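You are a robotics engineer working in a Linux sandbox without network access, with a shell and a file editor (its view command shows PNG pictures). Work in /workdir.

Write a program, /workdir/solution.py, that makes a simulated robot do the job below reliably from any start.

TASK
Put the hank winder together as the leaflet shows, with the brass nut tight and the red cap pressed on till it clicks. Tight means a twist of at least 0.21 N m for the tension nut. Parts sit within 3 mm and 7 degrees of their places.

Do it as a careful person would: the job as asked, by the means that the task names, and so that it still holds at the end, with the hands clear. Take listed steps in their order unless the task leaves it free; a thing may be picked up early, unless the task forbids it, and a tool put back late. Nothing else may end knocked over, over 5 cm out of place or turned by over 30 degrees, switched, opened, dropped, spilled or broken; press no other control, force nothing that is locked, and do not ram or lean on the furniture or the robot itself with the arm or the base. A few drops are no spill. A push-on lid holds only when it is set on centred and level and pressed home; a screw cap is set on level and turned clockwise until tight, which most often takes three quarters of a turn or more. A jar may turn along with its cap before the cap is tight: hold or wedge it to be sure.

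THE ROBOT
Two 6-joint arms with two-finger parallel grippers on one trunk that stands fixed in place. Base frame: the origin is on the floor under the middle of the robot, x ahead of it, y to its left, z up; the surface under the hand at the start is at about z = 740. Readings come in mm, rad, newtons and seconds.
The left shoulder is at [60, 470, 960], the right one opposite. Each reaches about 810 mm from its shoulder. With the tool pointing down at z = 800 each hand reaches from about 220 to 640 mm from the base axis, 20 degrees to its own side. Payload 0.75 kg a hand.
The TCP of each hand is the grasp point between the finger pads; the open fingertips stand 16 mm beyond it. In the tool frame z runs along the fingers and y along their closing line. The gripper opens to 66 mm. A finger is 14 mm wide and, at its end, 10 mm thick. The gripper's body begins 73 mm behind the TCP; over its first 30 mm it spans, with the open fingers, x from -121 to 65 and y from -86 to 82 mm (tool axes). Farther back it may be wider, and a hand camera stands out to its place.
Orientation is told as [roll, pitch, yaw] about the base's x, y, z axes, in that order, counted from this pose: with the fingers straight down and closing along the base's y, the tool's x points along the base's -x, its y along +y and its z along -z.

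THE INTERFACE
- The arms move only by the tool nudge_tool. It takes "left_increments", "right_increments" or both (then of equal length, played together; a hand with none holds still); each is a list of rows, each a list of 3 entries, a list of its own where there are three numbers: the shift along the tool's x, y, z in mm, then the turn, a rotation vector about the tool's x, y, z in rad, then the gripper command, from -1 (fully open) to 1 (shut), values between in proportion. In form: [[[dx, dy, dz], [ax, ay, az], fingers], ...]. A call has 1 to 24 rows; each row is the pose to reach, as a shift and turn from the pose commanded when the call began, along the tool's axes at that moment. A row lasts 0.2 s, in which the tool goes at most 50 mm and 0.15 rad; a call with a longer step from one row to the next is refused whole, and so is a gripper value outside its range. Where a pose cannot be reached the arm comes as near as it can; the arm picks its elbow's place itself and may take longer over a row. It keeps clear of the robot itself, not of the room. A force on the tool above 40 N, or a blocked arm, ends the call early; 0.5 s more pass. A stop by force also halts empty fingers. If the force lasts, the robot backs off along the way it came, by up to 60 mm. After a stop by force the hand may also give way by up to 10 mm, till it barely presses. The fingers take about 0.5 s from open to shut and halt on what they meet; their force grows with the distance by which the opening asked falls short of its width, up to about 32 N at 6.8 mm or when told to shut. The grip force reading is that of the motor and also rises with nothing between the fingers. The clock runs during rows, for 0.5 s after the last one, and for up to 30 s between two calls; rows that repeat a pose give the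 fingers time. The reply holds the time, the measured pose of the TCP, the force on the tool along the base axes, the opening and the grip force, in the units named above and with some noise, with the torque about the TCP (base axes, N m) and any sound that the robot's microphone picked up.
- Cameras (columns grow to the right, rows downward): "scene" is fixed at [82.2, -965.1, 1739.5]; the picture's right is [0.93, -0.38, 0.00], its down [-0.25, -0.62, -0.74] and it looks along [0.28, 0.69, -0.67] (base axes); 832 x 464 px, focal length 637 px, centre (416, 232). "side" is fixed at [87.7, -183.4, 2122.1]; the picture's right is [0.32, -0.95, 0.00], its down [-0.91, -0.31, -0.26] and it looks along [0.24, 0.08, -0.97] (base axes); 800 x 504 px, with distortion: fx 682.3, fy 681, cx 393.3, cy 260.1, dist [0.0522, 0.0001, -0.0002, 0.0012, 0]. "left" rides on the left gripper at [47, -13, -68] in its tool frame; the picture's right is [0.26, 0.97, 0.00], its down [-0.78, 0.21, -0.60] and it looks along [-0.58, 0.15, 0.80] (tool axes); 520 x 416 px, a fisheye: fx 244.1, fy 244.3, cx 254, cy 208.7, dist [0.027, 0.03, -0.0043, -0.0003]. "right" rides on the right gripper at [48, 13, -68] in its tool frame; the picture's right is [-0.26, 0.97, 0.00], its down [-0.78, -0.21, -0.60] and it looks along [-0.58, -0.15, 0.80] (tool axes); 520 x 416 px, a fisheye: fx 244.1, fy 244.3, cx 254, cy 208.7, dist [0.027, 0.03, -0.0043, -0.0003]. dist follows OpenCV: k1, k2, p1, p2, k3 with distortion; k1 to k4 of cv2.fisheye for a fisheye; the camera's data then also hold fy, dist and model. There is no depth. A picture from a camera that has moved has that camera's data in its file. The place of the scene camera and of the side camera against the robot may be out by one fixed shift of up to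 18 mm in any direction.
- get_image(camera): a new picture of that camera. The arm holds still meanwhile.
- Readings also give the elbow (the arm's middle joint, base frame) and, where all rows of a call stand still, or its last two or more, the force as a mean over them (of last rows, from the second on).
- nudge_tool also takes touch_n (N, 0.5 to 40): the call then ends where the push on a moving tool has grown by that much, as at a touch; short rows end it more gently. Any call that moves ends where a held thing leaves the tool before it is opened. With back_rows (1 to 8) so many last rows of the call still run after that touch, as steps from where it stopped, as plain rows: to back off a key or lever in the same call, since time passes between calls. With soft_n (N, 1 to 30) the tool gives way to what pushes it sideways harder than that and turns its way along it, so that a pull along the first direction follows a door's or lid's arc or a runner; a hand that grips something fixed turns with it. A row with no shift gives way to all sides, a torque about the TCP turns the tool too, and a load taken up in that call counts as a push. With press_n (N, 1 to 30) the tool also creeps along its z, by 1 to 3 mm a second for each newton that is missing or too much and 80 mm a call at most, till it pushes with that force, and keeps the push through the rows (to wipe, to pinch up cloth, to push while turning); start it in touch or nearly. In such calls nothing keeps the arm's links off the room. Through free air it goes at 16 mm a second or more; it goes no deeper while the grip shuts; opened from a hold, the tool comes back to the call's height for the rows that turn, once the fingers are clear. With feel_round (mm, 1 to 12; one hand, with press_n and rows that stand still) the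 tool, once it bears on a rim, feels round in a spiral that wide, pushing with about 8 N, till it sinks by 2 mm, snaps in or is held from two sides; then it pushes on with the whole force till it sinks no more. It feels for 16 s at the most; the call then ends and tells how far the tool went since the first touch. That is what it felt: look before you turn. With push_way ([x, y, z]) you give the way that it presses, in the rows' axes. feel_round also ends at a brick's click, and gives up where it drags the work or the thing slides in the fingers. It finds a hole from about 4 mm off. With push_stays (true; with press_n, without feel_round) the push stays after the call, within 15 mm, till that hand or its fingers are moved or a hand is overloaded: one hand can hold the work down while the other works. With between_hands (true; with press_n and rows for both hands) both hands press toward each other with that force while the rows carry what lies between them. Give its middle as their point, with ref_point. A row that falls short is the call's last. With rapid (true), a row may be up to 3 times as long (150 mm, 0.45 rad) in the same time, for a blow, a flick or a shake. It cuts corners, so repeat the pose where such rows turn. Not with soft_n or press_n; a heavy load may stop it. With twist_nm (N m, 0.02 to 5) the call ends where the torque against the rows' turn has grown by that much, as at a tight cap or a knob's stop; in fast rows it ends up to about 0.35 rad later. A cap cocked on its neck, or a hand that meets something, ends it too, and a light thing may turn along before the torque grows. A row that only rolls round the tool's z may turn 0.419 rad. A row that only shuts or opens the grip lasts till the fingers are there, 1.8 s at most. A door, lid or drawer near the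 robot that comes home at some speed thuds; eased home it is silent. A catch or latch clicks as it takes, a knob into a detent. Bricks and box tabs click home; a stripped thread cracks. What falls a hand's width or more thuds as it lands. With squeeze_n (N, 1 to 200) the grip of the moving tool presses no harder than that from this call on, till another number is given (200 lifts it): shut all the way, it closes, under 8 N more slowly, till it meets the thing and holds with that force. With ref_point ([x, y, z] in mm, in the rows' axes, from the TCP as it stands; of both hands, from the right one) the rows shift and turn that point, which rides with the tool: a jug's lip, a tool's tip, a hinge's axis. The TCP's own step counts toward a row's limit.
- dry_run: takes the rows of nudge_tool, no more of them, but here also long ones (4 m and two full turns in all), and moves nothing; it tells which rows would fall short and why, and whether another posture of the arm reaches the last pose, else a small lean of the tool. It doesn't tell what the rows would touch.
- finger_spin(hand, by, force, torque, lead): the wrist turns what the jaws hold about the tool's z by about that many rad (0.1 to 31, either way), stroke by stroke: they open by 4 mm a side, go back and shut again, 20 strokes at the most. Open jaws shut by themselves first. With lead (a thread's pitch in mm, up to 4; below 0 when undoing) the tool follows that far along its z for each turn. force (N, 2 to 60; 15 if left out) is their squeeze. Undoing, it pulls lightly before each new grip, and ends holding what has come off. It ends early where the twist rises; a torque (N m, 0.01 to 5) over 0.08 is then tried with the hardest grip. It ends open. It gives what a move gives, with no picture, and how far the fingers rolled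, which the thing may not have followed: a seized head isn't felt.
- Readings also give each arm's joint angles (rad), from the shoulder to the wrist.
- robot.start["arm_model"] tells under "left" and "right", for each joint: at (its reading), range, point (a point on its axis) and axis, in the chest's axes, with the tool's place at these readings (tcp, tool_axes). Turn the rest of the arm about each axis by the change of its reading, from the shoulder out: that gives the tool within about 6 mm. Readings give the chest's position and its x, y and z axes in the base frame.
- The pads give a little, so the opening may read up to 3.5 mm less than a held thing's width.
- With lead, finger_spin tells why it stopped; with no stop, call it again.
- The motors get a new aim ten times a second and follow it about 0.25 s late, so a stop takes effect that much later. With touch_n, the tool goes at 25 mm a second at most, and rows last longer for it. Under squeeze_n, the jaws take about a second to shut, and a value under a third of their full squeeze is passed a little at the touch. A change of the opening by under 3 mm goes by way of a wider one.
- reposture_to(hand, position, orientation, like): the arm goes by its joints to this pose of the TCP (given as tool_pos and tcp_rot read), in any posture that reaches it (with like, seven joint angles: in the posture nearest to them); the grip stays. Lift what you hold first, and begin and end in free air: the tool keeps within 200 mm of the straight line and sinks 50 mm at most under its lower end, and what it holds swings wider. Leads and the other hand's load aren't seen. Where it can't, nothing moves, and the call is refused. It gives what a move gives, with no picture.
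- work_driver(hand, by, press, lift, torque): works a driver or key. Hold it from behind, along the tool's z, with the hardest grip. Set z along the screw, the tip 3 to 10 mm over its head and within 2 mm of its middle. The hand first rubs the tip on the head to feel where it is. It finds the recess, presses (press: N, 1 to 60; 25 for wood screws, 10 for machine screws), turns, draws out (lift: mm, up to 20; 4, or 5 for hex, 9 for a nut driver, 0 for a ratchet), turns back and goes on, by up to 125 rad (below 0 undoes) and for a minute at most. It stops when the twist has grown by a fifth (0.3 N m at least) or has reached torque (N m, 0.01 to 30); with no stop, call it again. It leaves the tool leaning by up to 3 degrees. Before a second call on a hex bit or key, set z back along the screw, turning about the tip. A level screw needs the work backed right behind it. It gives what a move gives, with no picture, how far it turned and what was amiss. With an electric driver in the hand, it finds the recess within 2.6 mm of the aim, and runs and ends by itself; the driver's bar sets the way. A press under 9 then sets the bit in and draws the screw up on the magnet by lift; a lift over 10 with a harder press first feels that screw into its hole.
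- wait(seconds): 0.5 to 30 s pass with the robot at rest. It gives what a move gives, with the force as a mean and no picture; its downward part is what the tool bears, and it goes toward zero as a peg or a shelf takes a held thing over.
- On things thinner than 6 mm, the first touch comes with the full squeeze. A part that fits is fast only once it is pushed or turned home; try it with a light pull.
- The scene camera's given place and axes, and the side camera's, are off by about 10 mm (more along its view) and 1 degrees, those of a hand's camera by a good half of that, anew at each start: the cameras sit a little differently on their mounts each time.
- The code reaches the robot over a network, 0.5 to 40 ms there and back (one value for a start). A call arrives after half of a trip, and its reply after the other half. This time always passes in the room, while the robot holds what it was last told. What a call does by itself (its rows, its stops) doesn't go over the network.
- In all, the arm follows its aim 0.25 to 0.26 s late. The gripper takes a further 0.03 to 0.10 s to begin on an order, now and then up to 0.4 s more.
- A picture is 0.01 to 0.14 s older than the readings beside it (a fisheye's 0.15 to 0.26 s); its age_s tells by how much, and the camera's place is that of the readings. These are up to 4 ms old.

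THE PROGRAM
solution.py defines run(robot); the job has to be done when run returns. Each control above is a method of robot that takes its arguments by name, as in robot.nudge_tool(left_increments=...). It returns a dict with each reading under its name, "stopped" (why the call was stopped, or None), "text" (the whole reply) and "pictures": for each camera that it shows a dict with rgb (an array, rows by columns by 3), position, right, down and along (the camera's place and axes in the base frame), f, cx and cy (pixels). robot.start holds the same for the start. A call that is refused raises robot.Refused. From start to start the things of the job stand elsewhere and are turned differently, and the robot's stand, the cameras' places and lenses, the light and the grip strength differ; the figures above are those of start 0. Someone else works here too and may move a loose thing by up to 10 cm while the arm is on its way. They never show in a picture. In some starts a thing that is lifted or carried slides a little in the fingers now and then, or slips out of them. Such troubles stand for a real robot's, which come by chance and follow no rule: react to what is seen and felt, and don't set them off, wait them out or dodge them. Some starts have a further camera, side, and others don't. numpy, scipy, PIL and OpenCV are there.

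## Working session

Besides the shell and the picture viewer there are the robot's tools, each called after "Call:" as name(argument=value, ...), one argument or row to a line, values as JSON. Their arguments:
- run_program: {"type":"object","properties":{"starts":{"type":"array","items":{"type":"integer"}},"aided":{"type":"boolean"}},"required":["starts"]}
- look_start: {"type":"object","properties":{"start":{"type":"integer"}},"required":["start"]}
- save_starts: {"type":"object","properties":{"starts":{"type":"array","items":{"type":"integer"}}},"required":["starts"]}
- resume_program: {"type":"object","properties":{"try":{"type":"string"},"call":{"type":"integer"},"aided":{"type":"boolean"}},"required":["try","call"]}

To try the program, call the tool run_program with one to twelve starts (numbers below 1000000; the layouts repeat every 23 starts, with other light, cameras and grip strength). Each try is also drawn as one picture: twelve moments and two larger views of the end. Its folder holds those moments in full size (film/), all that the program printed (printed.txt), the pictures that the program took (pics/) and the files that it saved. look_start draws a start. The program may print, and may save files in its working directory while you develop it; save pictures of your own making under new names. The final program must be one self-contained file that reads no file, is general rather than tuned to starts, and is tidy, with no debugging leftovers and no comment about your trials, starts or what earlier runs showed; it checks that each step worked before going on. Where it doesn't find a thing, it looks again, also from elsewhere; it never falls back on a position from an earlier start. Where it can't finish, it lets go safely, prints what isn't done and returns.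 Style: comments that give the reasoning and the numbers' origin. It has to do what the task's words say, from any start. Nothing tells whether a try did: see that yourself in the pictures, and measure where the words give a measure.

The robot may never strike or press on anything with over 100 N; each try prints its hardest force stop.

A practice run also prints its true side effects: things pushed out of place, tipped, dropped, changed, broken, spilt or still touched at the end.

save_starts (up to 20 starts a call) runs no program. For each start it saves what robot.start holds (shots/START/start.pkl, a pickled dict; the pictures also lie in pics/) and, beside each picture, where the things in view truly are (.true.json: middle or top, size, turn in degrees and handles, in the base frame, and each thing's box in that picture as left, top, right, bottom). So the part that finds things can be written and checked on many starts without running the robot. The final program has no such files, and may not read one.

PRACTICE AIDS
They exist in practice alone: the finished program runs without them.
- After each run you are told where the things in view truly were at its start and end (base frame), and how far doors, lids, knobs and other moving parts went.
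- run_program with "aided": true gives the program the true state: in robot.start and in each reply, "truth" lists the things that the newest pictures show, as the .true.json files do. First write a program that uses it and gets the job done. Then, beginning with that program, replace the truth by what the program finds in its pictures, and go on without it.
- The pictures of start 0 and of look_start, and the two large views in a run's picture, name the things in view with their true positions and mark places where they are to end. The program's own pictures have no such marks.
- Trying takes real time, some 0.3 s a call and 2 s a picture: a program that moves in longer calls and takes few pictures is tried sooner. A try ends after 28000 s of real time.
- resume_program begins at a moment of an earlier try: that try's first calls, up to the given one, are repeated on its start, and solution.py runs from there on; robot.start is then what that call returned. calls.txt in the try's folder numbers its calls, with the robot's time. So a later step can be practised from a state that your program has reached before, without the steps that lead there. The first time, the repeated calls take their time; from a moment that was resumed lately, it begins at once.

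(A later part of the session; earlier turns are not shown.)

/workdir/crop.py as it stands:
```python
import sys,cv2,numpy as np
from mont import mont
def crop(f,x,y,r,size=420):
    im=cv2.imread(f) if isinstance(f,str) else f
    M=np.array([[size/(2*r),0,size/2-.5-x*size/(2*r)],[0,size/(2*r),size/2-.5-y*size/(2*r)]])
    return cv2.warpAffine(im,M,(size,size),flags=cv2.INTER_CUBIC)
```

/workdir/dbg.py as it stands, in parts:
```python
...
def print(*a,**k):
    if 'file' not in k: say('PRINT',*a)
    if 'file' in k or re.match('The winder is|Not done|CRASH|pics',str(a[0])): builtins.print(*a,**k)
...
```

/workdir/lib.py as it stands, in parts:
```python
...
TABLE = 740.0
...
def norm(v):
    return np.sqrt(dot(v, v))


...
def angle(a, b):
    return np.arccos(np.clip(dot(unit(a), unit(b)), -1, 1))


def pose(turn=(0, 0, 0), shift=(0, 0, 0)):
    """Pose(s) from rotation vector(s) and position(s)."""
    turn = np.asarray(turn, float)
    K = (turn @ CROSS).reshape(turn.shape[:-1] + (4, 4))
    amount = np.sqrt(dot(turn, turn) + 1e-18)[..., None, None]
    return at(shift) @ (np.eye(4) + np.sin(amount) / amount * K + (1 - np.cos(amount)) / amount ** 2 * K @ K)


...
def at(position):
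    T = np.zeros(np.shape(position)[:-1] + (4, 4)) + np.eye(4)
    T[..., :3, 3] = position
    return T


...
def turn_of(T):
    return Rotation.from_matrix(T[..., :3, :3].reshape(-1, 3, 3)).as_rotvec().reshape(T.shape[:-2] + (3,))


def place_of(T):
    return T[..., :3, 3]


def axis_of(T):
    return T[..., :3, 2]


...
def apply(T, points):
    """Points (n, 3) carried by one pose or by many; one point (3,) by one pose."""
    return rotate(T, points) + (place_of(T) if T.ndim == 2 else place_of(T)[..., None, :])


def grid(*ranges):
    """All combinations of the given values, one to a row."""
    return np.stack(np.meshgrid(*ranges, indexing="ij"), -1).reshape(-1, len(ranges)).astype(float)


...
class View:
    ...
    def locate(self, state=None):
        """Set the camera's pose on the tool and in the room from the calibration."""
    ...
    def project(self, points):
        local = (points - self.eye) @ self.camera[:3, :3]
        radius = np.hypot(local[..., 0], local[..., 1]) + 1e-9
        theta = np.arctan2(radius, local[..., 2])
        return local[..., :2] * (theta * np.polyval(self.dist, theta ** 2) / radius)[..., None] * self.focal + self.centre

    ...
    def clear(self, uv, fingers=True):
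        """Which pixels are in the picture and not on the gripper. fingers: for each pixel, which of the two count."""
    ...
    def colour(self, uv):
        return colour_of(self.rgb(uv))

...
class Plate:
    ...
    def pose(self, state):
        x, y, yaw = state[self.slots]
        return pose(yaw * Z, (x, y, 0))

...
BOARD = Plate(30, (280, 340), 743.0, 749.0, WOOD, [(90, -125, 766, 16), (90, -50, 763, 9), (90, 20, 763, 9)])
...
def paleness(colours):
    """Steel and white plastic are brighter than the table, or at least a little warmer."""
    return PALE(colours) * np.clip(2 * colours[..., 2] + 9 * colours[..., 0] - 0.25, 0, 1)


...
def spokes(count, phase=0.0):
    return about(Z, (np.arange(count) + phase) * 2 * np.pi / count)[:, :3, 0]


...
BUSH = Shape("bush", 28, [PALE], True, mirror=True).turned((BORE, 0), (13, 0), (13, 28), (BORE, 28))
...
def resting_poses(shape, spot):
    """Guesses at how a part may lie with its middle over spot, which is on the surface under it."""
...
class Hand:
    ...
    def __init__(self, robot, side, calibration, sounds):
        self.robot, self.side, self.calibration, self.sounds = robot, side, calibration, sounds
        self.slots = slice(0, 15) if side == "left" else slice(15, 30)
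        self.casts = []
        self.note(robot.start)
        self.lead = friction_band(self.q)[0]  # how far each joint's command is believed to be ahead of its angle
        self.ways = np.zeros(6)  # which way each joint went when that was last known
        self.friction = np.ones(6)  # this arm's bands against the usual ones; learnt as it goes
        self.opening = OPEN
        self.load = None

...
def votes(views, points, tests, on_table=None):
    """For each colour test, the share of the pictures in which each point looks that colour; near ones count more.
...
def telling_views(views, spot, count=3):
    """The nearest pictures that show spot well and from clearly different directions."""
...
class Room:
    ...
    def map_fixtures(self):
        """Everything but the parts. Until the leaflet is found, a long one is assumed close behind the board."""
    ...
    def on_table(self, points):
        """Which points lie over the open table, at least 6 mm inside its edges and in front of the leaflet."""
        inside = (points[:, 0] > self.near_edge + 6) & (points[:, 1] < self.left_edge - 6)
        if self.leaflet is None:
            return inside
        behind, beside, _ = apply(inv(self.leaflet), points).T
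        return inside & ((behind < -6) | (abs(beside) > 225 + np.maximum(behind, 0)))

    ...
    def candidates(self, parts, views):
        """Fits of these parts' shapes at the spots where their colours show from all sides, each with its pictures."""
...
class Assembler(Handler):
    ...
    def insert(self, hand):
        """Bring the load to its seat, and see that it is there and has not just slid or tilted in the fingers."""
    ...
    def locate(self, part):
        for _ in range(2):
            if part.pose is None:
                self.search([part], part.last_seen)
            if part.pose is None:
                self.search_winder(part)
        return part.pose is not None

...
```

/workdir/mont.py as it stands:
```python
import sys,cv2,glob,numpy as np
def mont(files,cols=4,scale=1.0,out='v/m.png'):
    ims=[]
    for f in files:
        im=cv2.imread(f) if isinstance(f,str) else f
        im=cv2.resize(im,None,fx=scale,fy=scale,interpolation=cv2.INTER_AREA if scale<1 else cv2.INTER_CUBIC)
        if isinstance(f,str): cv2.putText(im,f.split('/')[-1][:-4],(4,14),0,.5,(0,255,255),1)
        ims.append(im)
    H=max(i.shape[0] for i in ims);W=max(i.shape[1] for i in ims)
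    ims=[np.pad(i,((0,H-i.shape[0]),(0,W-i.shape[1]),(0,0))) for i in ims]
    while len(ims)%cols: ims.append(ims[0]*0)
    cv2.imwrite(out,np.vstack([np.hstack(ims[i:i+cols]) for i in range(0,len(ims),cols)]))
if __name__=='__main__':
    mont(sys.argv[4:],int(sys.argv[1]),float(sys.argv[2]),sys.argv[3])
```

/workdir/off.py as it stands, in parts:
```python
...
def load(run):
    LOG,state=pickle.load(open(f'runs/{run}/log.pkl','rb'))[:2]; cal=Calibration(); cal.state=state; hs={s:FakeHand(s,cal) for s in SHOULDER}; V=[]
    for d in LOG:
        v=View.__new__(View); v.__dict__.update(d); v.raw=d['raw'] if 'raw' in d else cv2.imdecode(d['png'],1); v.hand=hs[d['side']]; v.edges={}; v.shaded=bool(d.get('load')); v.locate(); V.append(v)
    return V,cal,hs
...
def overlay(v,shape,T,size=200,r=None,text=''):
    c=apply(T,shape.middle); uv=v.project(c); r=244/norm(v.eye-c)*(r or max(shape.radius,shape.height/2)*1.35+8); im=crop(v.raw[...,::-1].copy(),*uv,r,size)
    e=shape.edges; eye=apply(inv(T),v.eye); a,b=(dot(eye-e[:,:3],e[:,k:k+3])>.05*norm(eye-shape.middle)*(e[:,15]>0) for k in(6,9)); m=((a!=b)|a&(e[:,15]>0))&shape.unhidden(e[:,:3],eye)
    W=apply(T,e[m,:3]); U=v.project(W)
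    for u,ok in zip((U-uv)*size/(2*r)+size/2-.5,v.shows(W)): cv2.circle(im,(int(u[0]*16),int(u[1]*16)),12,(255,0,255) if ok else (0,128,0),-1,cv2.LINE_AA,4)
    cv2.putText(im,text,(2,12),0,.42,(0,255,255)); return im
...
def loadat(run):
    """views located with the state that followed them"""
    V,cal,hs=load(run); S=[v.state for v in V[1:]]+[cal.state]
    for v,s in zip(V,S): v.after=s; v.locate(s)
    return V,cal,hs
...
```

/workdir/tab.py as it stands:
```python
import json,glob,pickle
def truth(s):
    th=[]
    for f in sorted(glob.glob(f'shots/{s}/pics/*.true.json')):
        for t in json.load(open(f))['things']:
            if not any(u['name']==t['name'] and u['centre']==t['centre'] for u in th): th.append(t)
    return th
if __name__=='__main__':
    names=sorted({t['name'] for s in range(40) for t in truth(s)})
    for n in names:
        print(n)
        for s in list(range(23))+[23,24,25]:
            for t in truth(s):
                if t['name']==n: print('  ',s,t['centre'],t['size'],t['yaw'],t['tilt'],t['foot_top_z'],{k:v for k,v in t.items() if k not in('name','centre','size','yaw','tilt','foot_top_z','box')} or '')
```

View /workdir/runs/024_start63/film.png

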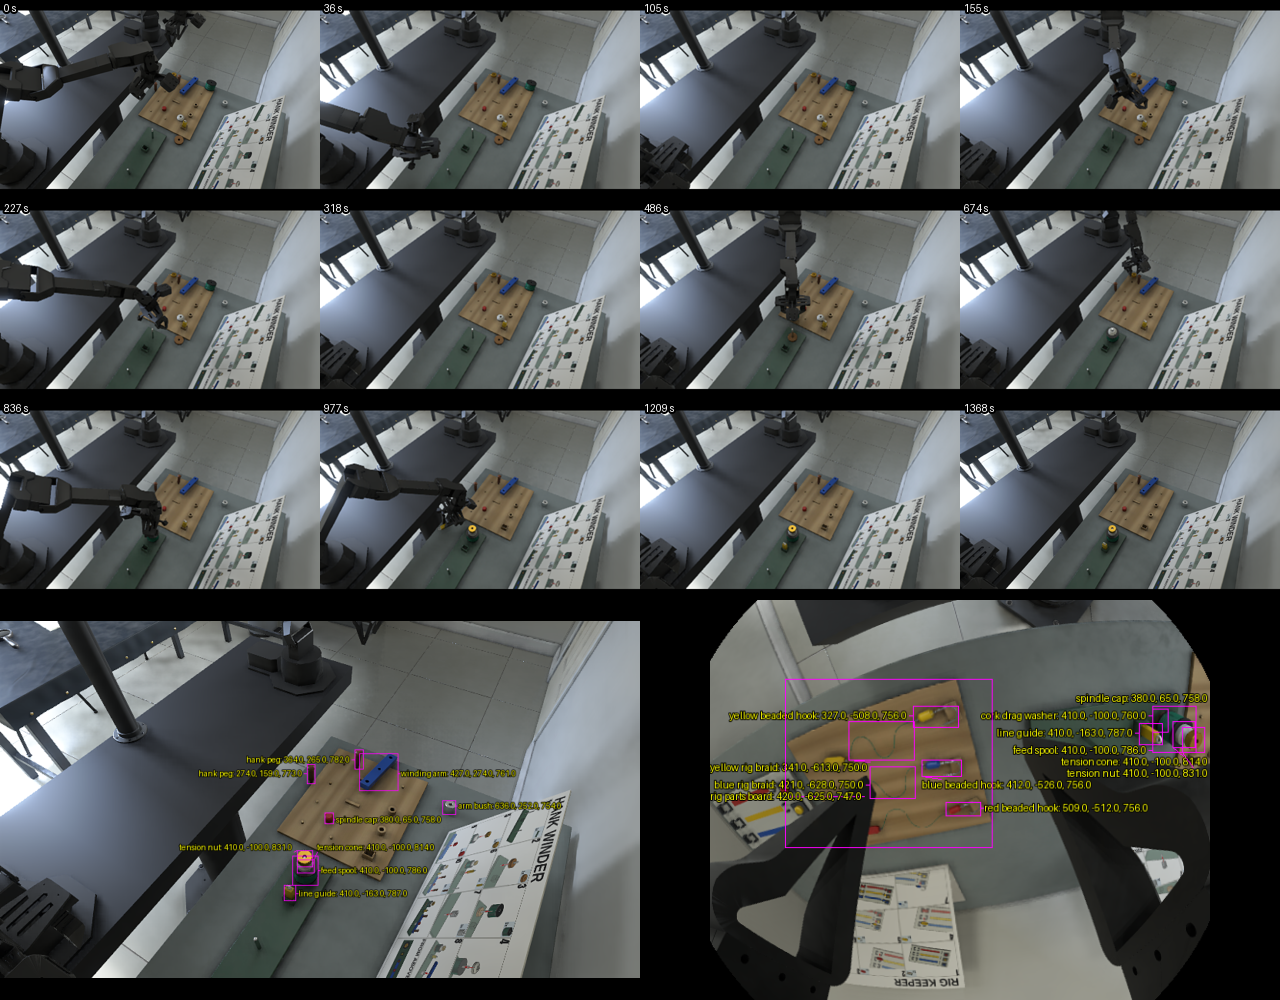

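```bash
cd /workdir; cat off.py; cat vis.py; grep -nE "bush|search" runs/024_start57/say.txt | cut -c1-200
```

```text
import pickle,sys
import lib
from lib import *
from mont import mont
from crop import crop
from calv import grid as drawgrid
np.set_printoptions(precision=2,suppress=True,linewidth=170)
class FakeHand:
    def __init__(s,side,cal): s.load=None; s.side=side; s.calibration=cal; s.casts=[]; s.slots=slice(0,15) if side=='left' else slice(15,30)
    tool_at=Hand.tool_at; joints_for=Hand.joints_for
def load(run):
    LOG,state=pickle.load(open(f'runs/{run}/log.pkl','rb'))[:2]; cal=Calibration(); cal.state=state; hs={s:FakeHand(s,cal) for s in SHOULDER}; V=[]
    for d in LOG:
        v=View.__new__(View); v.__dict__.update(d); v.raw=d['raw'] if 'raw' in d else cv2.imdecode(d['png'],1); v.hand=hs[d['side']]; v.edges={}; v.shaded=bool(d.get('load')); v.locate(); V.append(v)
    return V,cal,hs
def plane(v,T,u,w,ur,wr,k,gamma=.6,step=10):
    U,W=np.meshgrid(np.arange(*ur,1/k),np.arange(wr[1],wr[0],-1/k)); P=apply(T,(U[...,None]*u+W[...,None]*w).reshape(-1,3)).reshape(U.shape+(3,))
    im=sample(v.raw,v.project(P))[...,::-1]; im=(255*(im/255.)**gamma).astype(np.uint8)
    return drawgrid(im,ur[0],-wr[1],k,step,ysign=-1)
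from tab import truth
def gauge(cal,s):
    th={t['name']:t for t in truth(s)}; b=th['winder parts board']
    return BOARD.pose(cal.state)@inv(pose((b['yaw']+90)*DEG*Z,(*b['centre'][:2],0)))
def loadold(s):
    fn=f'v/old{s}.pkl'
    import os
    if not os.path.exists(fn):
        log,pics=pickle.load(open(f'runs/006_start{s}/log.pkl','rb')); cal=Calibration(); hs={k:FakeHand(k,cal) for k in SHOULDER}; W=[]; found=False
        for p in [p for p in pics if p['cam']=='right']+[p for p in pics if p['cam']=='left']:
            h=hs[p['cam']]; h.q=inverse(h.side,read_pose(p['state'],h.side)); h.width=p['state'][h.side+'_width']; v=View(h,p); v.balance(); W.append(v)
            if not found: found=cal.find_plates(v)
            if found and h.width>60: cal.add(v,True)
        os.makedirs(f'runs/old_start{s}',exist_ok=True)
        pickle.dump(([dict({k:getattr(v,k) for k in('q','width','raw','focal','centre','dist','read_mount','white')},side=v.hand.side,tag='') for v in W if v.width>60],cal.state),open(f'runs/old_start{s}/log.pkl','wb')); open(fn,'w')
    return load(f'old_start{s}')
NAMES={'cork drag washer':WASHER,'feed spool':SPOOL,'tension cone':CONE,'line guide':GUIDE,'arm bush':BUSH,'winding arm':ARM,'hank peg':PEG,'tension nut':NUT,'spindle cap':CAP}
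def overlay(v,shape,T,size=200,r=None,text=''):
    c=apply(T,shape.middle); uv=v.project(c); r=244/norm(v.eye-c)*(r or max(shape.radius,shape.height/2)*1.35+8); im=crop(v.raw[...,::-1].copy(),*uv,r,size)
    e=shape.edges; eye=apply(inv(T),v.eye); a,b=(dot(eye-e[:,:3],e[:,k:k+3])>.05*norm(eye-shape.middle)*(e[:,15]>0) for k in(6,9)); m=((a!=b)|a&(e[:,15]>0))&shape.unhidden(e[:,:3],eye)
    W=apply(T,e[m,:3]); U=v.project(W)
    for u,ok in zip((U-uv)*size/(2*r)+size/2-.5,v.shows(W)): cv2.circle(im,(int(u[0]*16),int(u[1]*16)),12,(255,0,255) if ok else (0,128,0),-1,cv2.LINE_AA,4)
    cv2.putText(im,text,(2,12),0,.42,(0,255,255)); return im
def best_views(V,c,n=3):
    W=sorted([v for v in V if v.clear(v.project(c+15*np.vstack([np.eye(3),-np.eye(3)]))).all()],key=lambda v:norm(v.eye-c)); out=[]
    for v in W:
        if len(out)<n and all(angle(v.eye-c,w.eye-c)>.3 for w in out): out.append(v)
    return out
def getrun(s): return load(f'008_start{s}') if s in(0,22) else loadold(s)
import glob as _g
def getrun(s):
    r=[f.split('/')[1] for f in sorted(_g.glob(f'runs/*_start{s}/log.pkl')) if not f.startswith(('runs/old','runs/00') ) or f.startswith(('runs/008','runs/009'))]
    for run in r[::-1]:
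        try:
            o=load(run)
            if len(o[0])>=15: return o
        except Exception: pass
    return loadold(s)
def loadat(run):
    """views located with the state that followed them"""
    V,cal,hs=load(run); S=[v.state for v in V[1:]]+[cal.state]
    for v,s in zip(V,S): v.after=s; v.locate(s)
    return V,cal,hs
SH={s.name:s for s in NAMES.values()}
def inhand(v):
    name,gt,T0=v.load; shape=SH[name]
    G=np.array([at(BITE+sh)@about(Y,t*DEG)@at(-BITE)@inv(gt) for sh in [(0,0,0)]+[(x,0,z) for x in(-4,4) for z in(-4,4)] for t in(0,-12,12,-28,28)])
    return shape,Fit(shape,[v],v.tool@G,(4,3,2,1.2,.8),(6,.5,6,.015,.3,.015),v.tool)
import numpy as np, cv2
from kin import *
TABLE=740.
COL={'table':(0,0),'wood':(.22,.30),'base':(-.20,.13)}
class View:
    def __init__(s,p,white=None):
        s.p=p; s.k=np.array(p['dist']); s.f=np.array([p['f'],p['fy']]); s.c=np.array([p['cx'],p['cy']])
        R=np.array([p['right'],p['down'],p['along']]).T; u,_,v=np.linalg.svd(R); s.R0=u@v; s.t0=np.array(p['position'])
        s.R,s.t=s.R0.copy(),s.t0.copy(); s.rgb=p['rgb']
        s.white=s.find_white() if white is None else white
    @property
    def im(s): return (s.rgb.astype(np.float32)+1)/s.white.astype(np.float32)
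    def find_white(s):
        im=cv2.GaussianBlur(s.rgb.astype(np.float32),(0,0),1)[::4,::4]+1
        uv=np.stack(np.meshgrid(np.arange(0,520,4),np.arange(0,416,4)),-1).astype(float); r=s.rays(uv)
        P=s.t+r*((740-s.t[2])/r[...,2])[...,None]
        lg=np.log(im); ab=np.stack([lg[...,0]-lg[...,1],lg[...,1]-lg[...,2]],-1); L=im.mean(-1)
        m=(r[...,2]<0)&(P[...,0]>290)&(P[...,0]<640)&(P[...,1]>-480)&(P[...,1]<220)&(L>70)&(L<190)&(np.abs(ab+[.08,0]).max(-1)<.17)
        s.nwhite=m.sum()
        return np.median(im[m],0) if m.sum() else np.ones(3)*110
    def rays(s,uv):
        xy=(np.asarray(uv,float)-s.c)/s.f; rd=np.linalg.norm(xy,axis=-1)+1e-9; th=rd.copy(); k=s.k
        for _ in range(6):
            t2=th*th; th=rd/(1+t2*(k[0]+t2*(k[1]+t2*(k[2]+t2*k[3]))))
        return np.concatenate([xy*(np.sin(th)/rd)[...,None],np.cos(th)[...,None]],-1)@s.R.T
    def projc(s,X):
        r=np.hypot(X[...,0],X[...,1])+1e-9; th=np.arctan2(r,X[...,2]); t2=th*th; k=s.k
        return X[...,:2]*(th*(1+t2*(k[0]+t2*(k[1]+t2*(k[2]+t2*k[3]))))/r)[...,None]*s.f+s.c
    def proj(s,P): return s.projc((np.asarray(P,float)-s.t)@s.R)
    def inside(s,uv,m=4):
        return (uv[...,0]>m)&(uv[...,0]<519-m)&(uv[...,1]>m)&(uv[...,1]<415-m)&(np.linalg.norm(uv-s.c,axis=-1)<272-m)
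def chroma(c):
    l=np.log(np.maximum(c,1e-3)); return np.stack([l[...,0]-l[...,1],l[...,1]-l[...,2]],-1)
def rgb_of(ab): v=np.exp([ab[0],0,-ab[1]]); return v/v.mean()
def profiles(im,uv,n,ss):
    t=np.stack([-n[:,1],n[:,0]],-1); out=0
    for o in(-2,-1,0,1,2):
        m=(uv[:,None]+n[:,None]*ss[None,:,None]+o*t[:,None]).astype(np.float32)
        out=out+cv2.remap(im,m,None,cv2.INTER_LINEAR,borderMode=cv2.BORDER_REPLICATE)
    return out/5
def find_edges(im,uv,n,cin,cout,reach,contact):
    step=.5; ss=np.arange(-reach-5,reach+5.01,step); C=profiles(im,uv,n,ss); ab=chroma(C); L=C.mean(-1)
    cin,cout=np.array(cin),np.array(cout); d2=np.sum((cin-cout)**2)
    mi=np.exp(-np.sum((ab-cin)**2,-1)/(.3*d2))*(L>.25); mo=np.exp(-np.sum((ab-cout)**2,-1)/(.3*d2))*(L>.45)*(L<1.5)
    box=lambda m:cv2.blur(m.astype(np.float32),(5,1))
    K=7; sc=box(mi)[:,:-2*K]*box(mo)[:,2*K:]; s2=ss[K:-K]
    a,b=rgb_of(cin),rgb_of(cout); w=(a/b-1); w=(w-w.mean())/b
    x=C@w/(a@w); x=np.where(contact[:,None],x/L,x/L[:,[L.shape[1]//2]])
    g=-cv2.GaussianBlur(np.gradient(x,step,axis=1).astype(np.float32),(0,0),1.5,sigmaY=1e-3)[:,K:-K]
    tot=sc*np.clip(g,0,.3)*np.exp(-.5*(s2/reach)**2)
    i=np.clip(tot.argmax(1),3,len(s2)-4); r=np.arange(len(uv))
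    for _ in range(2): i=i+(g[r,i+1]>g[r,i])*1-(g[r,i-1]>g[r,i])*1
    den=g[r,i-1]-2*g[r,i]+g[r,i+1]; fr=np.clip(.5*(g[r,i-1]-g[r,i+1])/np.minimum(den,-1e-6),-1,1)
    return s2[i]+fr*step,(sc[r,i]>.3)&(g[r,i]>.08)
def plate_samples(v,pose,size,gap=6.):
    """silhouette of a flat box: far top edges and near bottom edges"""
    Rp=Rz(pose[2]); c=np.array([pose[0],pose[1],TABLE]); e=Rp.T@(v.t-c); P=[];T=[];K=[];I=[]
    for j,(ax,sg) in enumerate(((0,1),(0,-1),(1,1),(1,-1))):
        near=sg*e[ax]>size[ax]/2; u=np.arange(-size[1-ax]/2+5,size[1-ax]/2-4,gap)
        p=np.zeros((len(u),3)); p[:,ax]=sg*size[ax]/2; p[:,1-ax]=u; p[:,2]=0 if near else size[2]
        o=np.zeros(3); o[ax]=sg
        P.append(p); T.append(np.tile(np.cross([0,0,1],o),(len(u),1))); K.append(np.full(len(u),near)); I.append(np.full(len(u),j))
    return np.vstack(P),np.vstack(T),np.concatenate(K),np.concatenate(I)
def plate_edges(v,im,pose,size,cls,reach):
    Pl,T,K,I=plate_samples(v,pose,size); Rp=Rz(pose[2]); P=Pl@Rp.T+[pose[0],pose[1],TABLE]
    uv=v.proj(P); t=v.proj(P+T@Rp.T)-uv; t/=np.linalg.norm(t,axis=1)[:,None]; n=np.stack([-t[:,1],t[:,0]],-1)
    ok=v.inside(uv)&(((P-v.t)@v.R)[:,2]>0)
    if ok.sum()<2: return None
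    Pl,uv,n,K,I=Pl[ok],uv[ok],n[ok],K[ok],I[ok]
    s,ok=find_edges(im,uv,n,COL[cls],COL['table'],reach,K)
    return dict(P=Pl[ok],uv=(uv+n*s[:,None])[ok],n=n[ok],near=K[ok],side=I[ok],cls=cls)
def world(e,pose): return e['P']@Rz(pose[2]).T+[pose[0],pose[1],TABLE]
def cam_jac(v,P,n):
    """d(n.uv)/d(camera shift, camera turn about its centre), world axes"""
    uv=v.proj(P); G=np.stack([((v.proj(P+d*.1)-uv)*n).sum(1)/.1 for d in np.eye(3)],1)
    return uv,np.hstack([-G,-np.cross(P-v.t,G)])
68:438 766 search 52 ['bush [573.3  38.  769. ] tilt 40']
69:438 766 PRINT The bush: not where it was: bush.
71:466 834 search 58 ['bush [450.2 182.9 757. ] tilt 29']
72:466 834 PRINT The bush: not where it was: bush.
74:482 871 search 62 ['bush [316.  -48.9 750.6] tilt 53']
75:482 871 PRINT The bush: not where it was: bush.
77:504 919 search 68 ['bush [ 509.9 -315.6  761.6] tilt 91']
78:504 919 PRINT The bush: not where it was: bush.
80:525 963 search 74 ['bush [480.5  28.4 764.1] tilt 23']
81:525 963 PRINT The bush: not where it was: bush.
83:541 1000 search 78 ['bush [441.3 180.1 756.7] tilt 52']
84:541 1000 PRINT The bush: not where it was: bush.
86:564 1058 search 84 ['bush [341.9 199.3 754.1] tilt 0']
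87:564 1058 PRINT The bush: not where it was: bush.
89:573 1082 MOVE 85 bush [341.8 199.1 754.1] tilt 0 l lean -0 z 13 cost 2.0 relay tilt 0
94:604 1129 MOVE 88 bush [346.4  -2.2 763. ] tilt 0 r lean -0 z 13 cost 0.0 final
104:644 1180 SEEN bush 91 
```

```bash
cd /workdir; cat > t40.py <<'E'
from off import *
run=sys.argv[1]; c=np.array(eval(sys.argv[2]),float); lo,hi=eval(sys.argv[3])
V,cal,hs=loadat(run); ims=[]
for i,v in list(enumerate(V))[lo:hi]:
    if v.clear(v.project(c[None]))[0] and norm(v.eye-c)<330:
        ims.append(overlay(v,BUSH,at(c-BUSH.middle),160,45,'%d d%.0f'%(i,norm(v.eye-c))))
ims=ims[:32]; ims+=[0*ims[0]]*(-len(ims)%8)
cv2.imwrite('v/a.png',np.vstack([np.hstack(ims[i:i+8]) for i in range(0,len(ims),8)]))
E
python t40.py 024_start63 "(637,253,754)" "(0,200)"; cp v/a.png v/a63.png; python t40.py 024_start57 "(342,199,754)" "(0,86)"; cp v/a.png v/a57.png
```

```text
(no output)
```

View /workdir/v/a63.png

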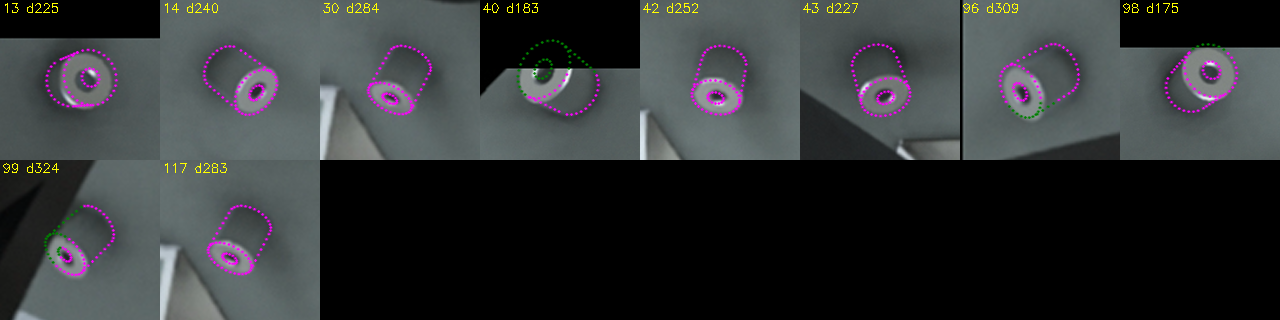

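View /workdir/v/a57.png

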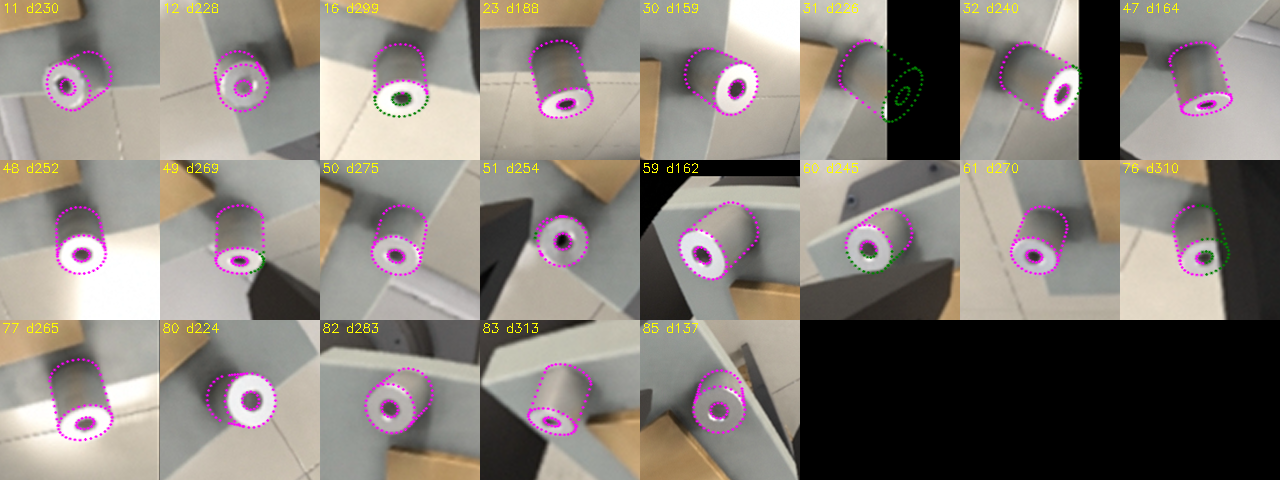

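```bash
cd /workdir; ls runs | cut -c1-3 | uniq -c | tr '\n' ' '; echo; ls -la runs/*/log.pkl | awk '{print $5/1e6,$9}' | tail -60 | awk '{printf "%s(%.0f) ",$2,$1}' | sed 's#runs/##g; s#/log.pkl##g'; echo; grep -E "survey.*missing \['|not where it was" runs/01[7-9]*/say.txt runs/02*/say.txt | cut -c1-160; cat tab.py; df -h . | tail -1
```

```text
      1 003       1 004       1 005       4 006       1 007       2 008      11 009       2 010       1 011       1 012       1 013       2 014       3 015      12 016      12 017      12 018      12 019       1 020       1 021       1 022      12 023      12 024 
017_start11(29) 017_start12(28) 017_start13(31) 017_start15(21) 017_start16(27) 017_start17(28) 017_start2(25) 017_start3(25) 017_start9(29) 018_start11(18) 018_start18(14) 018_start19(11) 018_start20(13) 018_start21(14) 018_start22(12) 018_start23(10) 018_start25(10) 018_start32(13) 018_start35(10) 018_start36(15) 018_start40(11) 019_start11(12) 019_start21(13) 019_start22(13) 019_start24(16) 019_start26(12) 019_start27(11) 019_start28(11) 019_start29(14) 019_start30(11) 019_start31(11) 019_start33(11) 019_start37(11) 020_start21(5) 021_start21(5) 022_start21(0) 023_start44(13) 023_start45(12) 023_start46(11) 023_start48(11) 023_start49(12) 023_start50(12) 023_start51(11) 023_start54(10) 023_start55(13) 023_start56(12) 023_start58(10) 023_start60(13) 024_start47(12) 024_start52(13) 024_start53(11) 024_start57(17) 024_start59(10) 024_start61(12) 024_start62(10) 024_start63(16) 024_start64(13) 024_start65(12) 024_start66(13) 024_start69(11) 
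runs/017_start0/say.txt:460 895 PRINT The winding arm: not where it was: winding arm.
runs/017_start10/say.txt:158 384 PRINT The spool: not where it was: spool.
runs/017_start11/say.txt:104 304 survey 36 leaflet [688. -86. 740.] missing ['bush']
runs/017_start11/say.txt:113 327 PRINT The cork washer: not where it was: cork washer.
runs/017_start12/say.txt:258 557 PRINT The nut: not where it was: nut.
runs/017_start12/say.txt:501 998 PRINT The line guide: not where it was: line guide.
runs/017_start12/say.txt:539 1073 PRINT The line guide: not where it was: line guide.
runs/017_start13/say.txt:240 533 PRINT The cone: not where it was: cone.
runs/017_start15/say.txt:337 683 PRINT The line guide: not where it was: line guide.
runs/017_start16/say.txt:414 757 PRINT The line guide: not where it was: line guide.
runs/017_start17/say.txt:487 979 PRINT The bush: not where it was: bush.
runs/017_start17/say.txt:500 1015 PRINT The bush: not where it was: bush.
runs/017_start17/say.txt:513 1051 PRINT The bush: not where it was: bush.
runs/017_start17/say.txt:526 1086 PRINT The bush: not where it was: bush.
runs/017_start18/say.txt:104 309 survey 36 leaflet [ 750.8 -148.9  740. ] missing ['winding arm']
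runs/017_start18/say.txt:113 337 PRINT The cork washer: not where it was: cork washer.
runs/017_start18/say.txt:435 887 PRINT The line guide: not where it was: line guide.
runs/017_start18/say.txt:485 975 PRINT The bush: not where it was: bush.
runs/017_start18/say.txt:528 1063 PRINT The bush: not where it was: peg.
runs/017_start2/say.txt:112 297 PRINT The spool: not where it was: spool.
runs/017_start2/say.txt:124 331 PRINT The spool: not where it was: spool.
runs/017_start3/say.txt:259 540 PRINT The nut: not where it was: nut.
runs/017_start9/say.txt:136 340 PRINT The spool: not where it was: spool.
runs/017_start9/say.txt:563 1076 PRINT The bush: not where it was: bush.
runs/018_start11/say.txt:424 753 PRINT The line guide: not where it was: line guide.
runs/018_start11/say.txt:550 940 PRINT The winding arm: not where it was: winding arm.
runs/018_start11/say.txt:749 1278 PRINT The peg: not where it was: peg.
runs/018_start18/say.txt:431 743 PRINT The line guide: not where it was: line guide.
runs/018_start18/say.txt:714 1172 PRINT The red cap: not where it was: peg.
runs/018_start20/say.txt:462 797 PRINT The line guide: not where it was: line guide.
runs/018_start21/say.txt:375 690 PRINT The nut: not where it was: peg.
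runs/018_start21/say.txt:527 957 PRINT The line guide: not where it was: line guide.
runs/018_start22/say.txt:459 812 PRINT The bush: not where it was: bush.
runs/018_start22/say.txt:475 853 PRINT The bush: not where it was: bush.
runs/018_start22/say.txt:491 893 PRINT The bush: not where it was: bush.
runs/018_start22/say.txt:507 934 PRINT The bush: not where it was: bush.
runs/018_start22/say.txt:523 976 PRINT The bush: not where it was: bush.
runs/018_start22/say.txt:539 1016 PRINT The bush: not where it was: bush.
runs/018_start22/say.txt:555 1057 PRINT The bush: not where it was: bush.
runs/018_start22/say.txt:571 1098 PRINT The bush: not where it was: bush.
runs/018_start22/say.txt:587 1139 PRINT The bush: not where it was: bush.
runs/018_start22/say.txt:603 1180 PRINT The bush: not where it was: bush.
runs/018_start22/say.txt:619 1221 PRINT The bush: not where it was: bush.
runs/018_start22/say.txt:635 1261 PRINT The bush: not where it was: bush.
runs/018_start32/say.txt:319 554 PRINT The nut: not where it was: nut.
runs/018_start36/say.txt:343 613 PRINT The nut: not where it was: nut.
runs/018_start36/say.txt:472 824 PRINT The line guide: not where it was: line guide.
runs/018_start36/say.txt:560 970 PRINT The bush: not where it was: bush.
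runs/018_start36/say.txt:576 1010 PRINT The bush: not where it was: bush.
runs/018_start36/say.txt:668 1164 PRINT The winding arm: not where it was: winding arm.
runs/019_start11/say.txt:270 514 PRINT The cone: not where it was: bush.
runs/019_start11/say.txt:532 926 PRINT The bush: not where it was: bush.
runs/019_start21/say.txt:515 930 PRINT The line guide: not where it was: peg.
runs/019_start22/say.txt:639 1154 PRINT The red cap: not where it was: red cap.
runs/019_start24/say.txt:278 544 PRINT The cone: not where it was: cone.
runs/019_start26/say.txt:270 477 PRINT The nut: not where it was: nut.
runs/019_start30/say.txt:536 918 PRINT The winding arm: not where it was: winding arm.
runs/023_start50/say.txt:657 1060 PRINT The red cap: not where it was: red cap.
runs/023_start55/say.txt:255 449 PRINT The cone: not where it was: cone.
runs/023_start56/say.txt:514 878 PRINT The winding arm: not where it was: winding arm.
runs/023_start60/say.txt:255 467 PRINT The cone: not where it was: cone.
runs/024_start57/say.txt:438 766 PRINT The bush: not where it was: bush.
runs/024_start57/say.txt:466 834 PRINT The bush: not where it was: bush.
runs/024_start57/say.txt:482 871 PRINT The bush: not where it was: bush.
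runs/024_start57/say.txt:504 919 PRINT The bush: not where it was: bush.
runs/024_start57/say.txt:525 963 PRINT The bush: not where it was: bush.
runs/024_start57/say.txt:541 1000 PRINT The bush: not where it was: bush.
runs/024_start57/say.txt:564 1058 PRINT The bush: not where it was: bush.
runs/024_start61/say.txt:91 223 PRINT The cork washer: not where it was: cork washer.
runs/024_start63/say.txt:137 306 survey 36 leaflet [649.5 -26.  740. ] missing ['bush']
runs/024_start64/say.txt:731 1208 PRINT The peg: not where it was: peg.
runs/024_start69/say.txt:192 369 PRINT The spool: not where it was: spool.
import json,glob,pickle
def truth(s):
    th=[]
    for f in sorted(glob.glob(f'shots/{s}/pics/*.true.json')):
        for t in json.load(open(f))['things']:
            if not any(u['name']==t['name'] and u['centre']==t['centre'] for u in th): th.append(t)
    return th
if __name__=='__main__':
    names=sorted({t['name'] for s in range(40) for t in truth(s)})
    for n in names:
        print(n)
        for s in list(range(23))+[23,24,25]:
            for t in truth(s):
                if t['name']==n: print('  ',s,t['centre'],t['size'],t['yaw'],t['tilt'],t['foot_top_z'],{k:v for k,v in t.items() if k not in('name','centre','size','yaw','tilt','foot_top_z','box')} or '')
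/dev/vda        252G  4.5G   77G   6% /
```

```bash
cd /workdir; cat > t41.py <<'E'
from off import *
import lib
run=sys.argv[1]; c=np.array(eval(sys.argv[2]),float); lo,hi=eval(sys.argv[3])
V,cal,hs=loadat(run); EX=pickle.load(open(f'runs/{run}/log.pkl','rb'))[2]
cal.state=V[hi].state; room=Room(cal); room.leaflet,room.near_edge,room.left_edge=EX['room']; room.map_fixtures()
print('edges',room.near_edge,room.left_edge,place_of(room.leaflet),np.degrees(turn_of(room.leaflet)))
for p,(T,f) in zip(room.parts,V[hi].parts): p.pose,p.fitted=T,f
b=room.parts[5]; print('believed',b.pose is not None and b.middle); b.pose=None
W=V[lo:hi]
for v in W: v.locate(); v.shaded=False
P=c+np.array([[x,y,14] for x,y in 8.5*spokes(6)[:,:2]])
for i,v in enumerate(W):
    if v.clear(v.project(P)).any() and norm(v.eye-c)<500:
        behind=v.eye+(P-v.eye)*((TABLE-v.eye[2])/(P[:,2:]-v.eye[2]))
        print(lo+i,round(norm(v.eye-c)),v.clear(v.project(P)).mean(),'pale',paleness(v.colour(v.project(P))).mean().round(2),v.colour(v.project(P)).mean(0),'on',room.on_table(behind).mean(), 'hole',v.colour(v.project(c[None]+14*Z))[0])
print('vote',votes(W,P,[paleness],room.on_table))
for fit,shape,ch in room.candidates([b],W): print(apply(fit.pose,shape.middle),round(np.degrees(angle(axis_of(fit.pose),Z))),'score %.1f q %.2f e %.0f'%(fit.score,fit.quality,fit.edges),[V.index(v) for v in ch])
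ch=telling_views(W,c); fit=room.fit(BUSH,ch,resting_poses(BUSH,c-14*Z)); print('TRUE',apply(fit.pose,BUSH.middle),'score %.1f q %.2f e %.0f'%(fit.score,fit.quality,fit.edges),[V.index(v) for v in ch])
E
python t41.py 024_start63 "(637,253,754)" "(0,19)"; python t41.py 024_start63 "(637,253,754)" "(86,103)"; python t41.py 024_start57 "(342,199,754)" "(0,19)"
```

```text
edges 232.50417377425327 455.5844589517478 [649.53 -26.03 740.  ] [ 0.  0. -3.]
believed False
1 454 1.0 pale 0.82 [0.03 0.   0.4 ] on 1.0 hole [ 0.02 -0.02 -0.12]
5 439 1.0 pale 0.73 [ 0.03 -0.02  0.4 ] on 1.0 hole [ 0.04 -0.03  0.26]
9 484 1.0 pale 0.78 [ 0.03 -0.03  0.39] on 1.0 hole [ 0.01 -0.04 -0.19]
10 386 1.0 pale 0.79 [ 0.04 -0.03  0.36] on 1.0 hole [ 0.02 -0.05 -0.28]
11 482 1.0 pale 0.6 [ 0.02 -0.02  0.32] on 0.6666666666666666 hole [ 0.03 -0.03  0.1 ]
13 223 1.0 pale 0.82 [0.06 0.02 0.26] on 1.0 hole [-0.02 -0.07 -0.39]
14 240 1.0 pale 0.96 [ 0.05 -0.    0.4 ] on 1.0 hole [ 0.02 -0.02 -0.56]
16 396 1.0 pale 0.93 [ 0.04 -0.03  0.41] on 1.0 hole [ 0.04 -0.03 -0.21]
vote [[0.78 0.84 0.78 0.86 0.76 0.83]]
[462.39 373.29 747.92] 90 score 10.2 q 0.15 e 17 [13, 12, 0]
[497.08 397.64 753.63] 61 score 9.1 q 0.08 e 22 [12, 0, 3]
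[680.72 370.79 756.28] 67 score 3.8 q 0.20 e 16 [12, 10]
[720.83 378.66 748.7 ] 19 score 6.1 q 0.06 e 16 [12, 10, 3]
[574.59 376.27 765.24] 60 score 12.0 q 0.06 e 12 [13, 12, 7]
[695.85 400.41 753.81] 90 score -1.2 q 0.07 e 20 [12, 16, 5]
TRUE [635.75 255.14 754.08] score 48.7 q 0.60 e 78 [13, 14, 10]
edges 232.50417377425327 455.5844589517478 [649.53 -26.03 740.  ] [ 0.  0. -3.]
believed False
89 398 1.0 pale 0.89 [ 0.03 -0.02  0.42] on 1.0 hole [-0.   -0.03 -0.67]
90 348 1.0 pale 0.82 [ 0.05 -0.01  0.32] on 1.0 hole [ 0.01 -0.05 -0.91]
95 440 1.0 pale 0.83 [ 0.03 -0.03  0.38] on 1.0 hole [ 0.04 -0.02  0.27]
96 309 0.8333333333333334 pale 0.9 [ 0.04 -0.02  0.4 ] on 1.0 hole [ 0.   -0.03 -0.53]
98 175 1.0 pale 0.71 [0.05 0.02 0.25] on 1.0 hole [-0.03 -0.06 -0.57]
99 324 0.6666666666666666 pale 0.88 [ 0.04 -0.02  0.39] on 1.0 hole [-0.01 -0.03 -0.62]
vote [[0.76 0.78 0.74 0.79 0.78 0.74]]
[566.38 378.2  762.79] 64 score 1.1 q 0.18 e 17 [97, 96, 102]
[683.62 370.73 755.44] 108 score 6.2 q 0.06 e 11 [99, 95]
[697.03 394.27 759.62] 39 score 0.1 q 0.07 e 12 [99, 95]
[544.54 374.99 753.25] 92 score 5.1 q 0.16 e 20 [97, 96, 102]
[557.74 416.43 743.11] 84 score 2.1 q 0.06 e 18 [96, 95, 100]
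[462.49 372.29 756.38] 80 score 10.4 q 0.26 e 22 [98, 96, 95]
TRUE [635.54 254.8  753.94] score 48.0 q 0.62 e 66 [98, 96, 90]
edges 285.2748476974388 209.3604538231701 [688.19 -78.04 740.  ] [ 0.   0.  -1.5]
believed [336.17 103.55 752.18]
1 380 1.0 pale 1.0 [ 0.02 -0.03  0.61] on 0.3333333333333333 hole [ 0.06 -0.03 -0.34]
11 232 1.0 pale 0.64 [ 0.03 -0.01  0.3 ] on 0.3333333333333333 hole [ 0.06  0.01 -0.76]
12 228 1.0 pale 0.38 [ 0.03 -0.02  0.18] on 0.6666666666666666 hole [ 0.05 -0.03 -0.18]
16 299 0.3333333333333333 pale 0.99 [ 0.03 -0.02  0.51] on 0.0 hole [ 0.05  0.05 -0.93]
vote [[0.17 0.   0.   0.19 0.39 0.38]]
[335.6  109.58 758.39] 69 score 2.1 q 0.25 e 18 [18, 1, 8]
[544.91 161.99 755.74] 54 score -8.7 q 0.04 e 10 [14, 13, 12]
[341.39 199.   753.94] 0 score 38.2 q 0.52 e 61 [12, 11, 16]
[344.72  78.86 764.99] 34 score 6.9 q 0.23 e 4 [18, 9, 8]
[ 605.14 -144.07  753.51] 114 score 5.4 q 0.24 e 3 [5, 10, 15]
[613.99 -93.65 762.41] 92 score 1.9 q 0.15 e 22 [6, 5, 15]
TRUE [341.53 199.08 753.92] score 46.7 q 0.53 e 88 [12, 11, 1]
```

```bash
cd /workdir; cat > t42.py <<'E'
import pickle,glob,numpy as np
for f in sorted(glob.glob('runs/01[89]*/log.pkl')+glob.glob('runs/02[34]*/log.pkl')):
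    L,st,EX=pickle.load(open(f,'rb')); s=L[19]['state']; lf,ne,le=EX['room']
    print(f[5:-8],'near %.0f left %.0f'%(ne-s[33],le-s[34]),'leaflet',None if lf is None else (lf[:2,3]-s[33:35]).round(), np.degrees(np.arctan2(lf[1,0],lf[0,0])).round())
E
python t42.py; python - <<'E'
import sys; sys.path.insert(0,'/workdir')
import os; os.chdir('/workdir')
from tab import truth
import numpy as np
P=[]
for s in range(23):
    t=truth(s); b=[x for x in t if x['name']=='winder base'][0]['centre']
    for x in t:
        if x['name'] in ('cork drag washer','feed spool','tension cone','line guide','arm bush','winding arm','hank peg','tension nut','spindle cap'): P.append(np.subtract(x['centre'],b)[:2])
P=np.array(P); print(P.min(0),P.max(0)); 
H,_,_=np.histogram2d(P[:,0],P[:,1],[np.arange(-200,281,40),np.arange(80,601,40)]); print(H.astype(int))
E
```

```text
018_start11 near -179 left 572 leaflet [223. 281.] -3.0
018_start18 near -180 left 572 leaflet [292. 108.] 4.0
018_start19 near -176 left 570 leaflet [271. 199.] 9.0
018_start20 near -176 left 571 leaflet [207. 157.] 2.0
018_start21 near -177 left 571 leaflet [286. 168.] 9.0
018_start22 near -174 left 576 leaflet [272.  44.] 4.0
018_start23 near -177 left 572 leaflet [297. 129.] 3.0
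018_start25 near -177 left 572 leaflet [268. 239.] -10.0
018_start32 near -176 left 571 leaflet [271.  80.] 10.0
018_start35 near -180 left 574 leaflet [256.  71.] 7.0
018_start36 near -176 left 572 leaflet [230.  85.] 15.0
018_start40 near -179 left 572 leaflet [243. 186.] -3.0
019_start11 near -179 left 572 leaflet [224. 275.] -2.0
019_start21 near -177 left 571 leaflet [286. 168.] 9.0
019_start22 near -174 left 576 leaflet [272.  44.] 4.0
019_start24 near -177 left 571 leaflet [260. 210.] -15.0
019_start26 near -180 left 574 leaflet [230.  42.] 4.0
019_start27 near -179 left 572 leaflet [283. 159.] 3.0
019_start28 near -177 left 572 leaflet [281.  74.] 2.0
019_start29 near -179 left 572 leaflet [268. 145.] -7.0
019_start30 near -180 left 572 leaflet [301.  43.] 6.0
019_start31 near -179 left 572 leaflet [249. 166.] -9.0
019_start33 near -180 left 569 leaflet [233. 241.] 9.0
019_start37 near -180 left 572 leaflet [272. 228.] 3.0
023_start44 near -177 left 572 leaflet [280. 169.] 7.0
023_start45 near -174 left 571 leaflet [267.  44.] 4.0
023_start46 near -177 left 572 leaflet [294. 133.] 3.0
023_start48 near -177 left 583 leaflet [267. 238.] -10.0
023_start49 near -176 left 570 leaflet [230.  42.] 4.0
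023_start50 near -178 left 571 leaflet [283. 159.] 3.0
023_start51 near -176 left 572 leaflet [277.  86.] 0.0
023_start54 near -180 left 572 leaflet [249. 166.] -9.0
023_start55 near -175 left 572 leaflet [271.  76.] 10.0
023_start56 near -179 left 569 leaflet [233. 224.] 10.0
023_start58 near -180 left 574 leaflet [257.  76.] 7.0
023_start60 near -180 left 572 leaflet [272. 228.] 3.0
024_start47 near -178 left 576 leaflet [264. 208.] -15.0
024_start52 near -179 left 571 leaflet [272. 147.] -7.0
024_start53 near -180 left 572 leaflet [301.  38.] 6.0
024_start57 near -179 left 572 leaflet [224. 284.] -2.0
024_start59 near -176 left 572 leaflet [236.  82.] 16.0
024_start61 near -176 left 571 leaflet [297. 210.] -6.0
024_start62 near -183 left 574 leaflet [227. 281.] 6.0
024_start63 near -179 left 668 leaflet [238. 186.] -3.0
024_start64 near -181 left 572 leaflet [292. 112.] 4.0
024_start65 near -176 left 569 leaflet [275. 192.] 10.0
024_start66 near -175 left 571 leaflet [208. 164.] 0.0
024_start69 near -177 left 572 leaflet [294. 129.] 3.0Traceback (most recent call last):
  File "<stdin>", line 7, in <module>
IndexError: list index out of range
```

```bash
cd /workdir; cat > t43.py <<'E'
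from off import *
ims=[]
for run in sys.argv[1:]:
    V,cal,hs=loadat(run); cal.state=V[19].state; W=V[:19]
    for v in W: v.locate(); v.shaded=False
    board=place_of(BOARD.pose(cal.state))
    xs, ys = board[0] + np.arange(320, -400, -4), board[1] + np.arange(-120, 400, 4)
    g=votes(W, grid(xs, ys, [TABLE]), [groundness]).reshape(len(xs), len(ys))
    print(np.percentile(g[50:],88,0)[70:].round(1))
    p=votes(W, grid(xs, ys, [TABLE+28]), [paleness],lambda p:1).reshape(len(xs), len(ys))
    ims.append(np.vstack([cv2.resize((255*np.clip(a[:,::-1],0,1)).astype(np.uint8),None,fx=2.4,fy=2.4) for a in (g,p)]))
cv2.imwrite('v/a.png',np.hstack(ims))
E
python t43.py 024_start63 024_start57 023_start48 018_start22
```

```text
[0.8 0.7 0.7 0.4 0.5 0.5 0.5 0.6 0.6 0.6 0.6 0.6 0.6 0.6 0.5 0.5 0.5 0.5 0.5 0.5 0.5 0.5 0.5 0.5 0.5 0.5 0.5 0.5 0.5 0.5 0.5 0.5 0.5 0.5 0.5 0.5 0.5 0.5 0.5 0.5 0.5 0.5
 0.5 0.5 0.5 0.5 0.5 0.5 0.5 0.5 0.5 0.5 0.5 0.5 0.5 0.5 0.4 0.4 0.4 0.4]
[1.  1.  1.  0.8 0.8 0.8 0.8 0.9 0.9 0.9 0.9 0.9 0.9 0.8 0.2 0.2 0.2 0.1 0.1 0.1 0.1 0.1 0.1 0.2 0.1 0.1 0.2 0.2 0.2 0.2 0.2 0.2 0.2 0.2 0.2 0.2 0.2 0.2 0.2 0.2 0.2 0.2
 0.2 0.2 0.2 0.2 0.2 0.2 0.2 0.2 0.2 0.2 0.3 0.2 0.2 0.2 0.2 0.2 0.2 0.2]
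[0.9 0.9 0.9 0.9 0.8 0.8 0.9 0.9 0.9 0.9 0.9 0.9 0.6 0.5 0.5 0.5 0.4 0.5 0.5 0.2 0.2 0.2 0.2 0.2 0.2 0.2 0.2 0.2 0.2 0.2 0.2 0.2 0.2 0.2 0.2 0.2 0.2 0.2 0.2 0.2 0.2 0.2
 0.2 0.2 0.2 0.2 0.2 0.2 0.2 0.2 0.2 0.2 0.2 0.2 0.2 0.2 0.2 0.2 0.2 0.2]
[0.9 0.9 0.9 0.8 0.7 0.8 0.8 0.8 0.9 0.9 0.9 0.9 0.9 0.9 0.5 0.3 0.3 0.3 0.3 0.3 0.3 0.3 0.3 0.3 0.3 0.3 0.3 0.3 0.3 0.3 0.3 0.3 0.3 0.3 0.3 0.3 0.3 0.3 0.3 0.3 0.3 0.3
 0.3 0.3 0.3 0.3 0.3 0.3 0.3 0.3 0.3 0.3 0.3 0.3 0.3 0.3 0.3 0.3 0.3 0.3]
```

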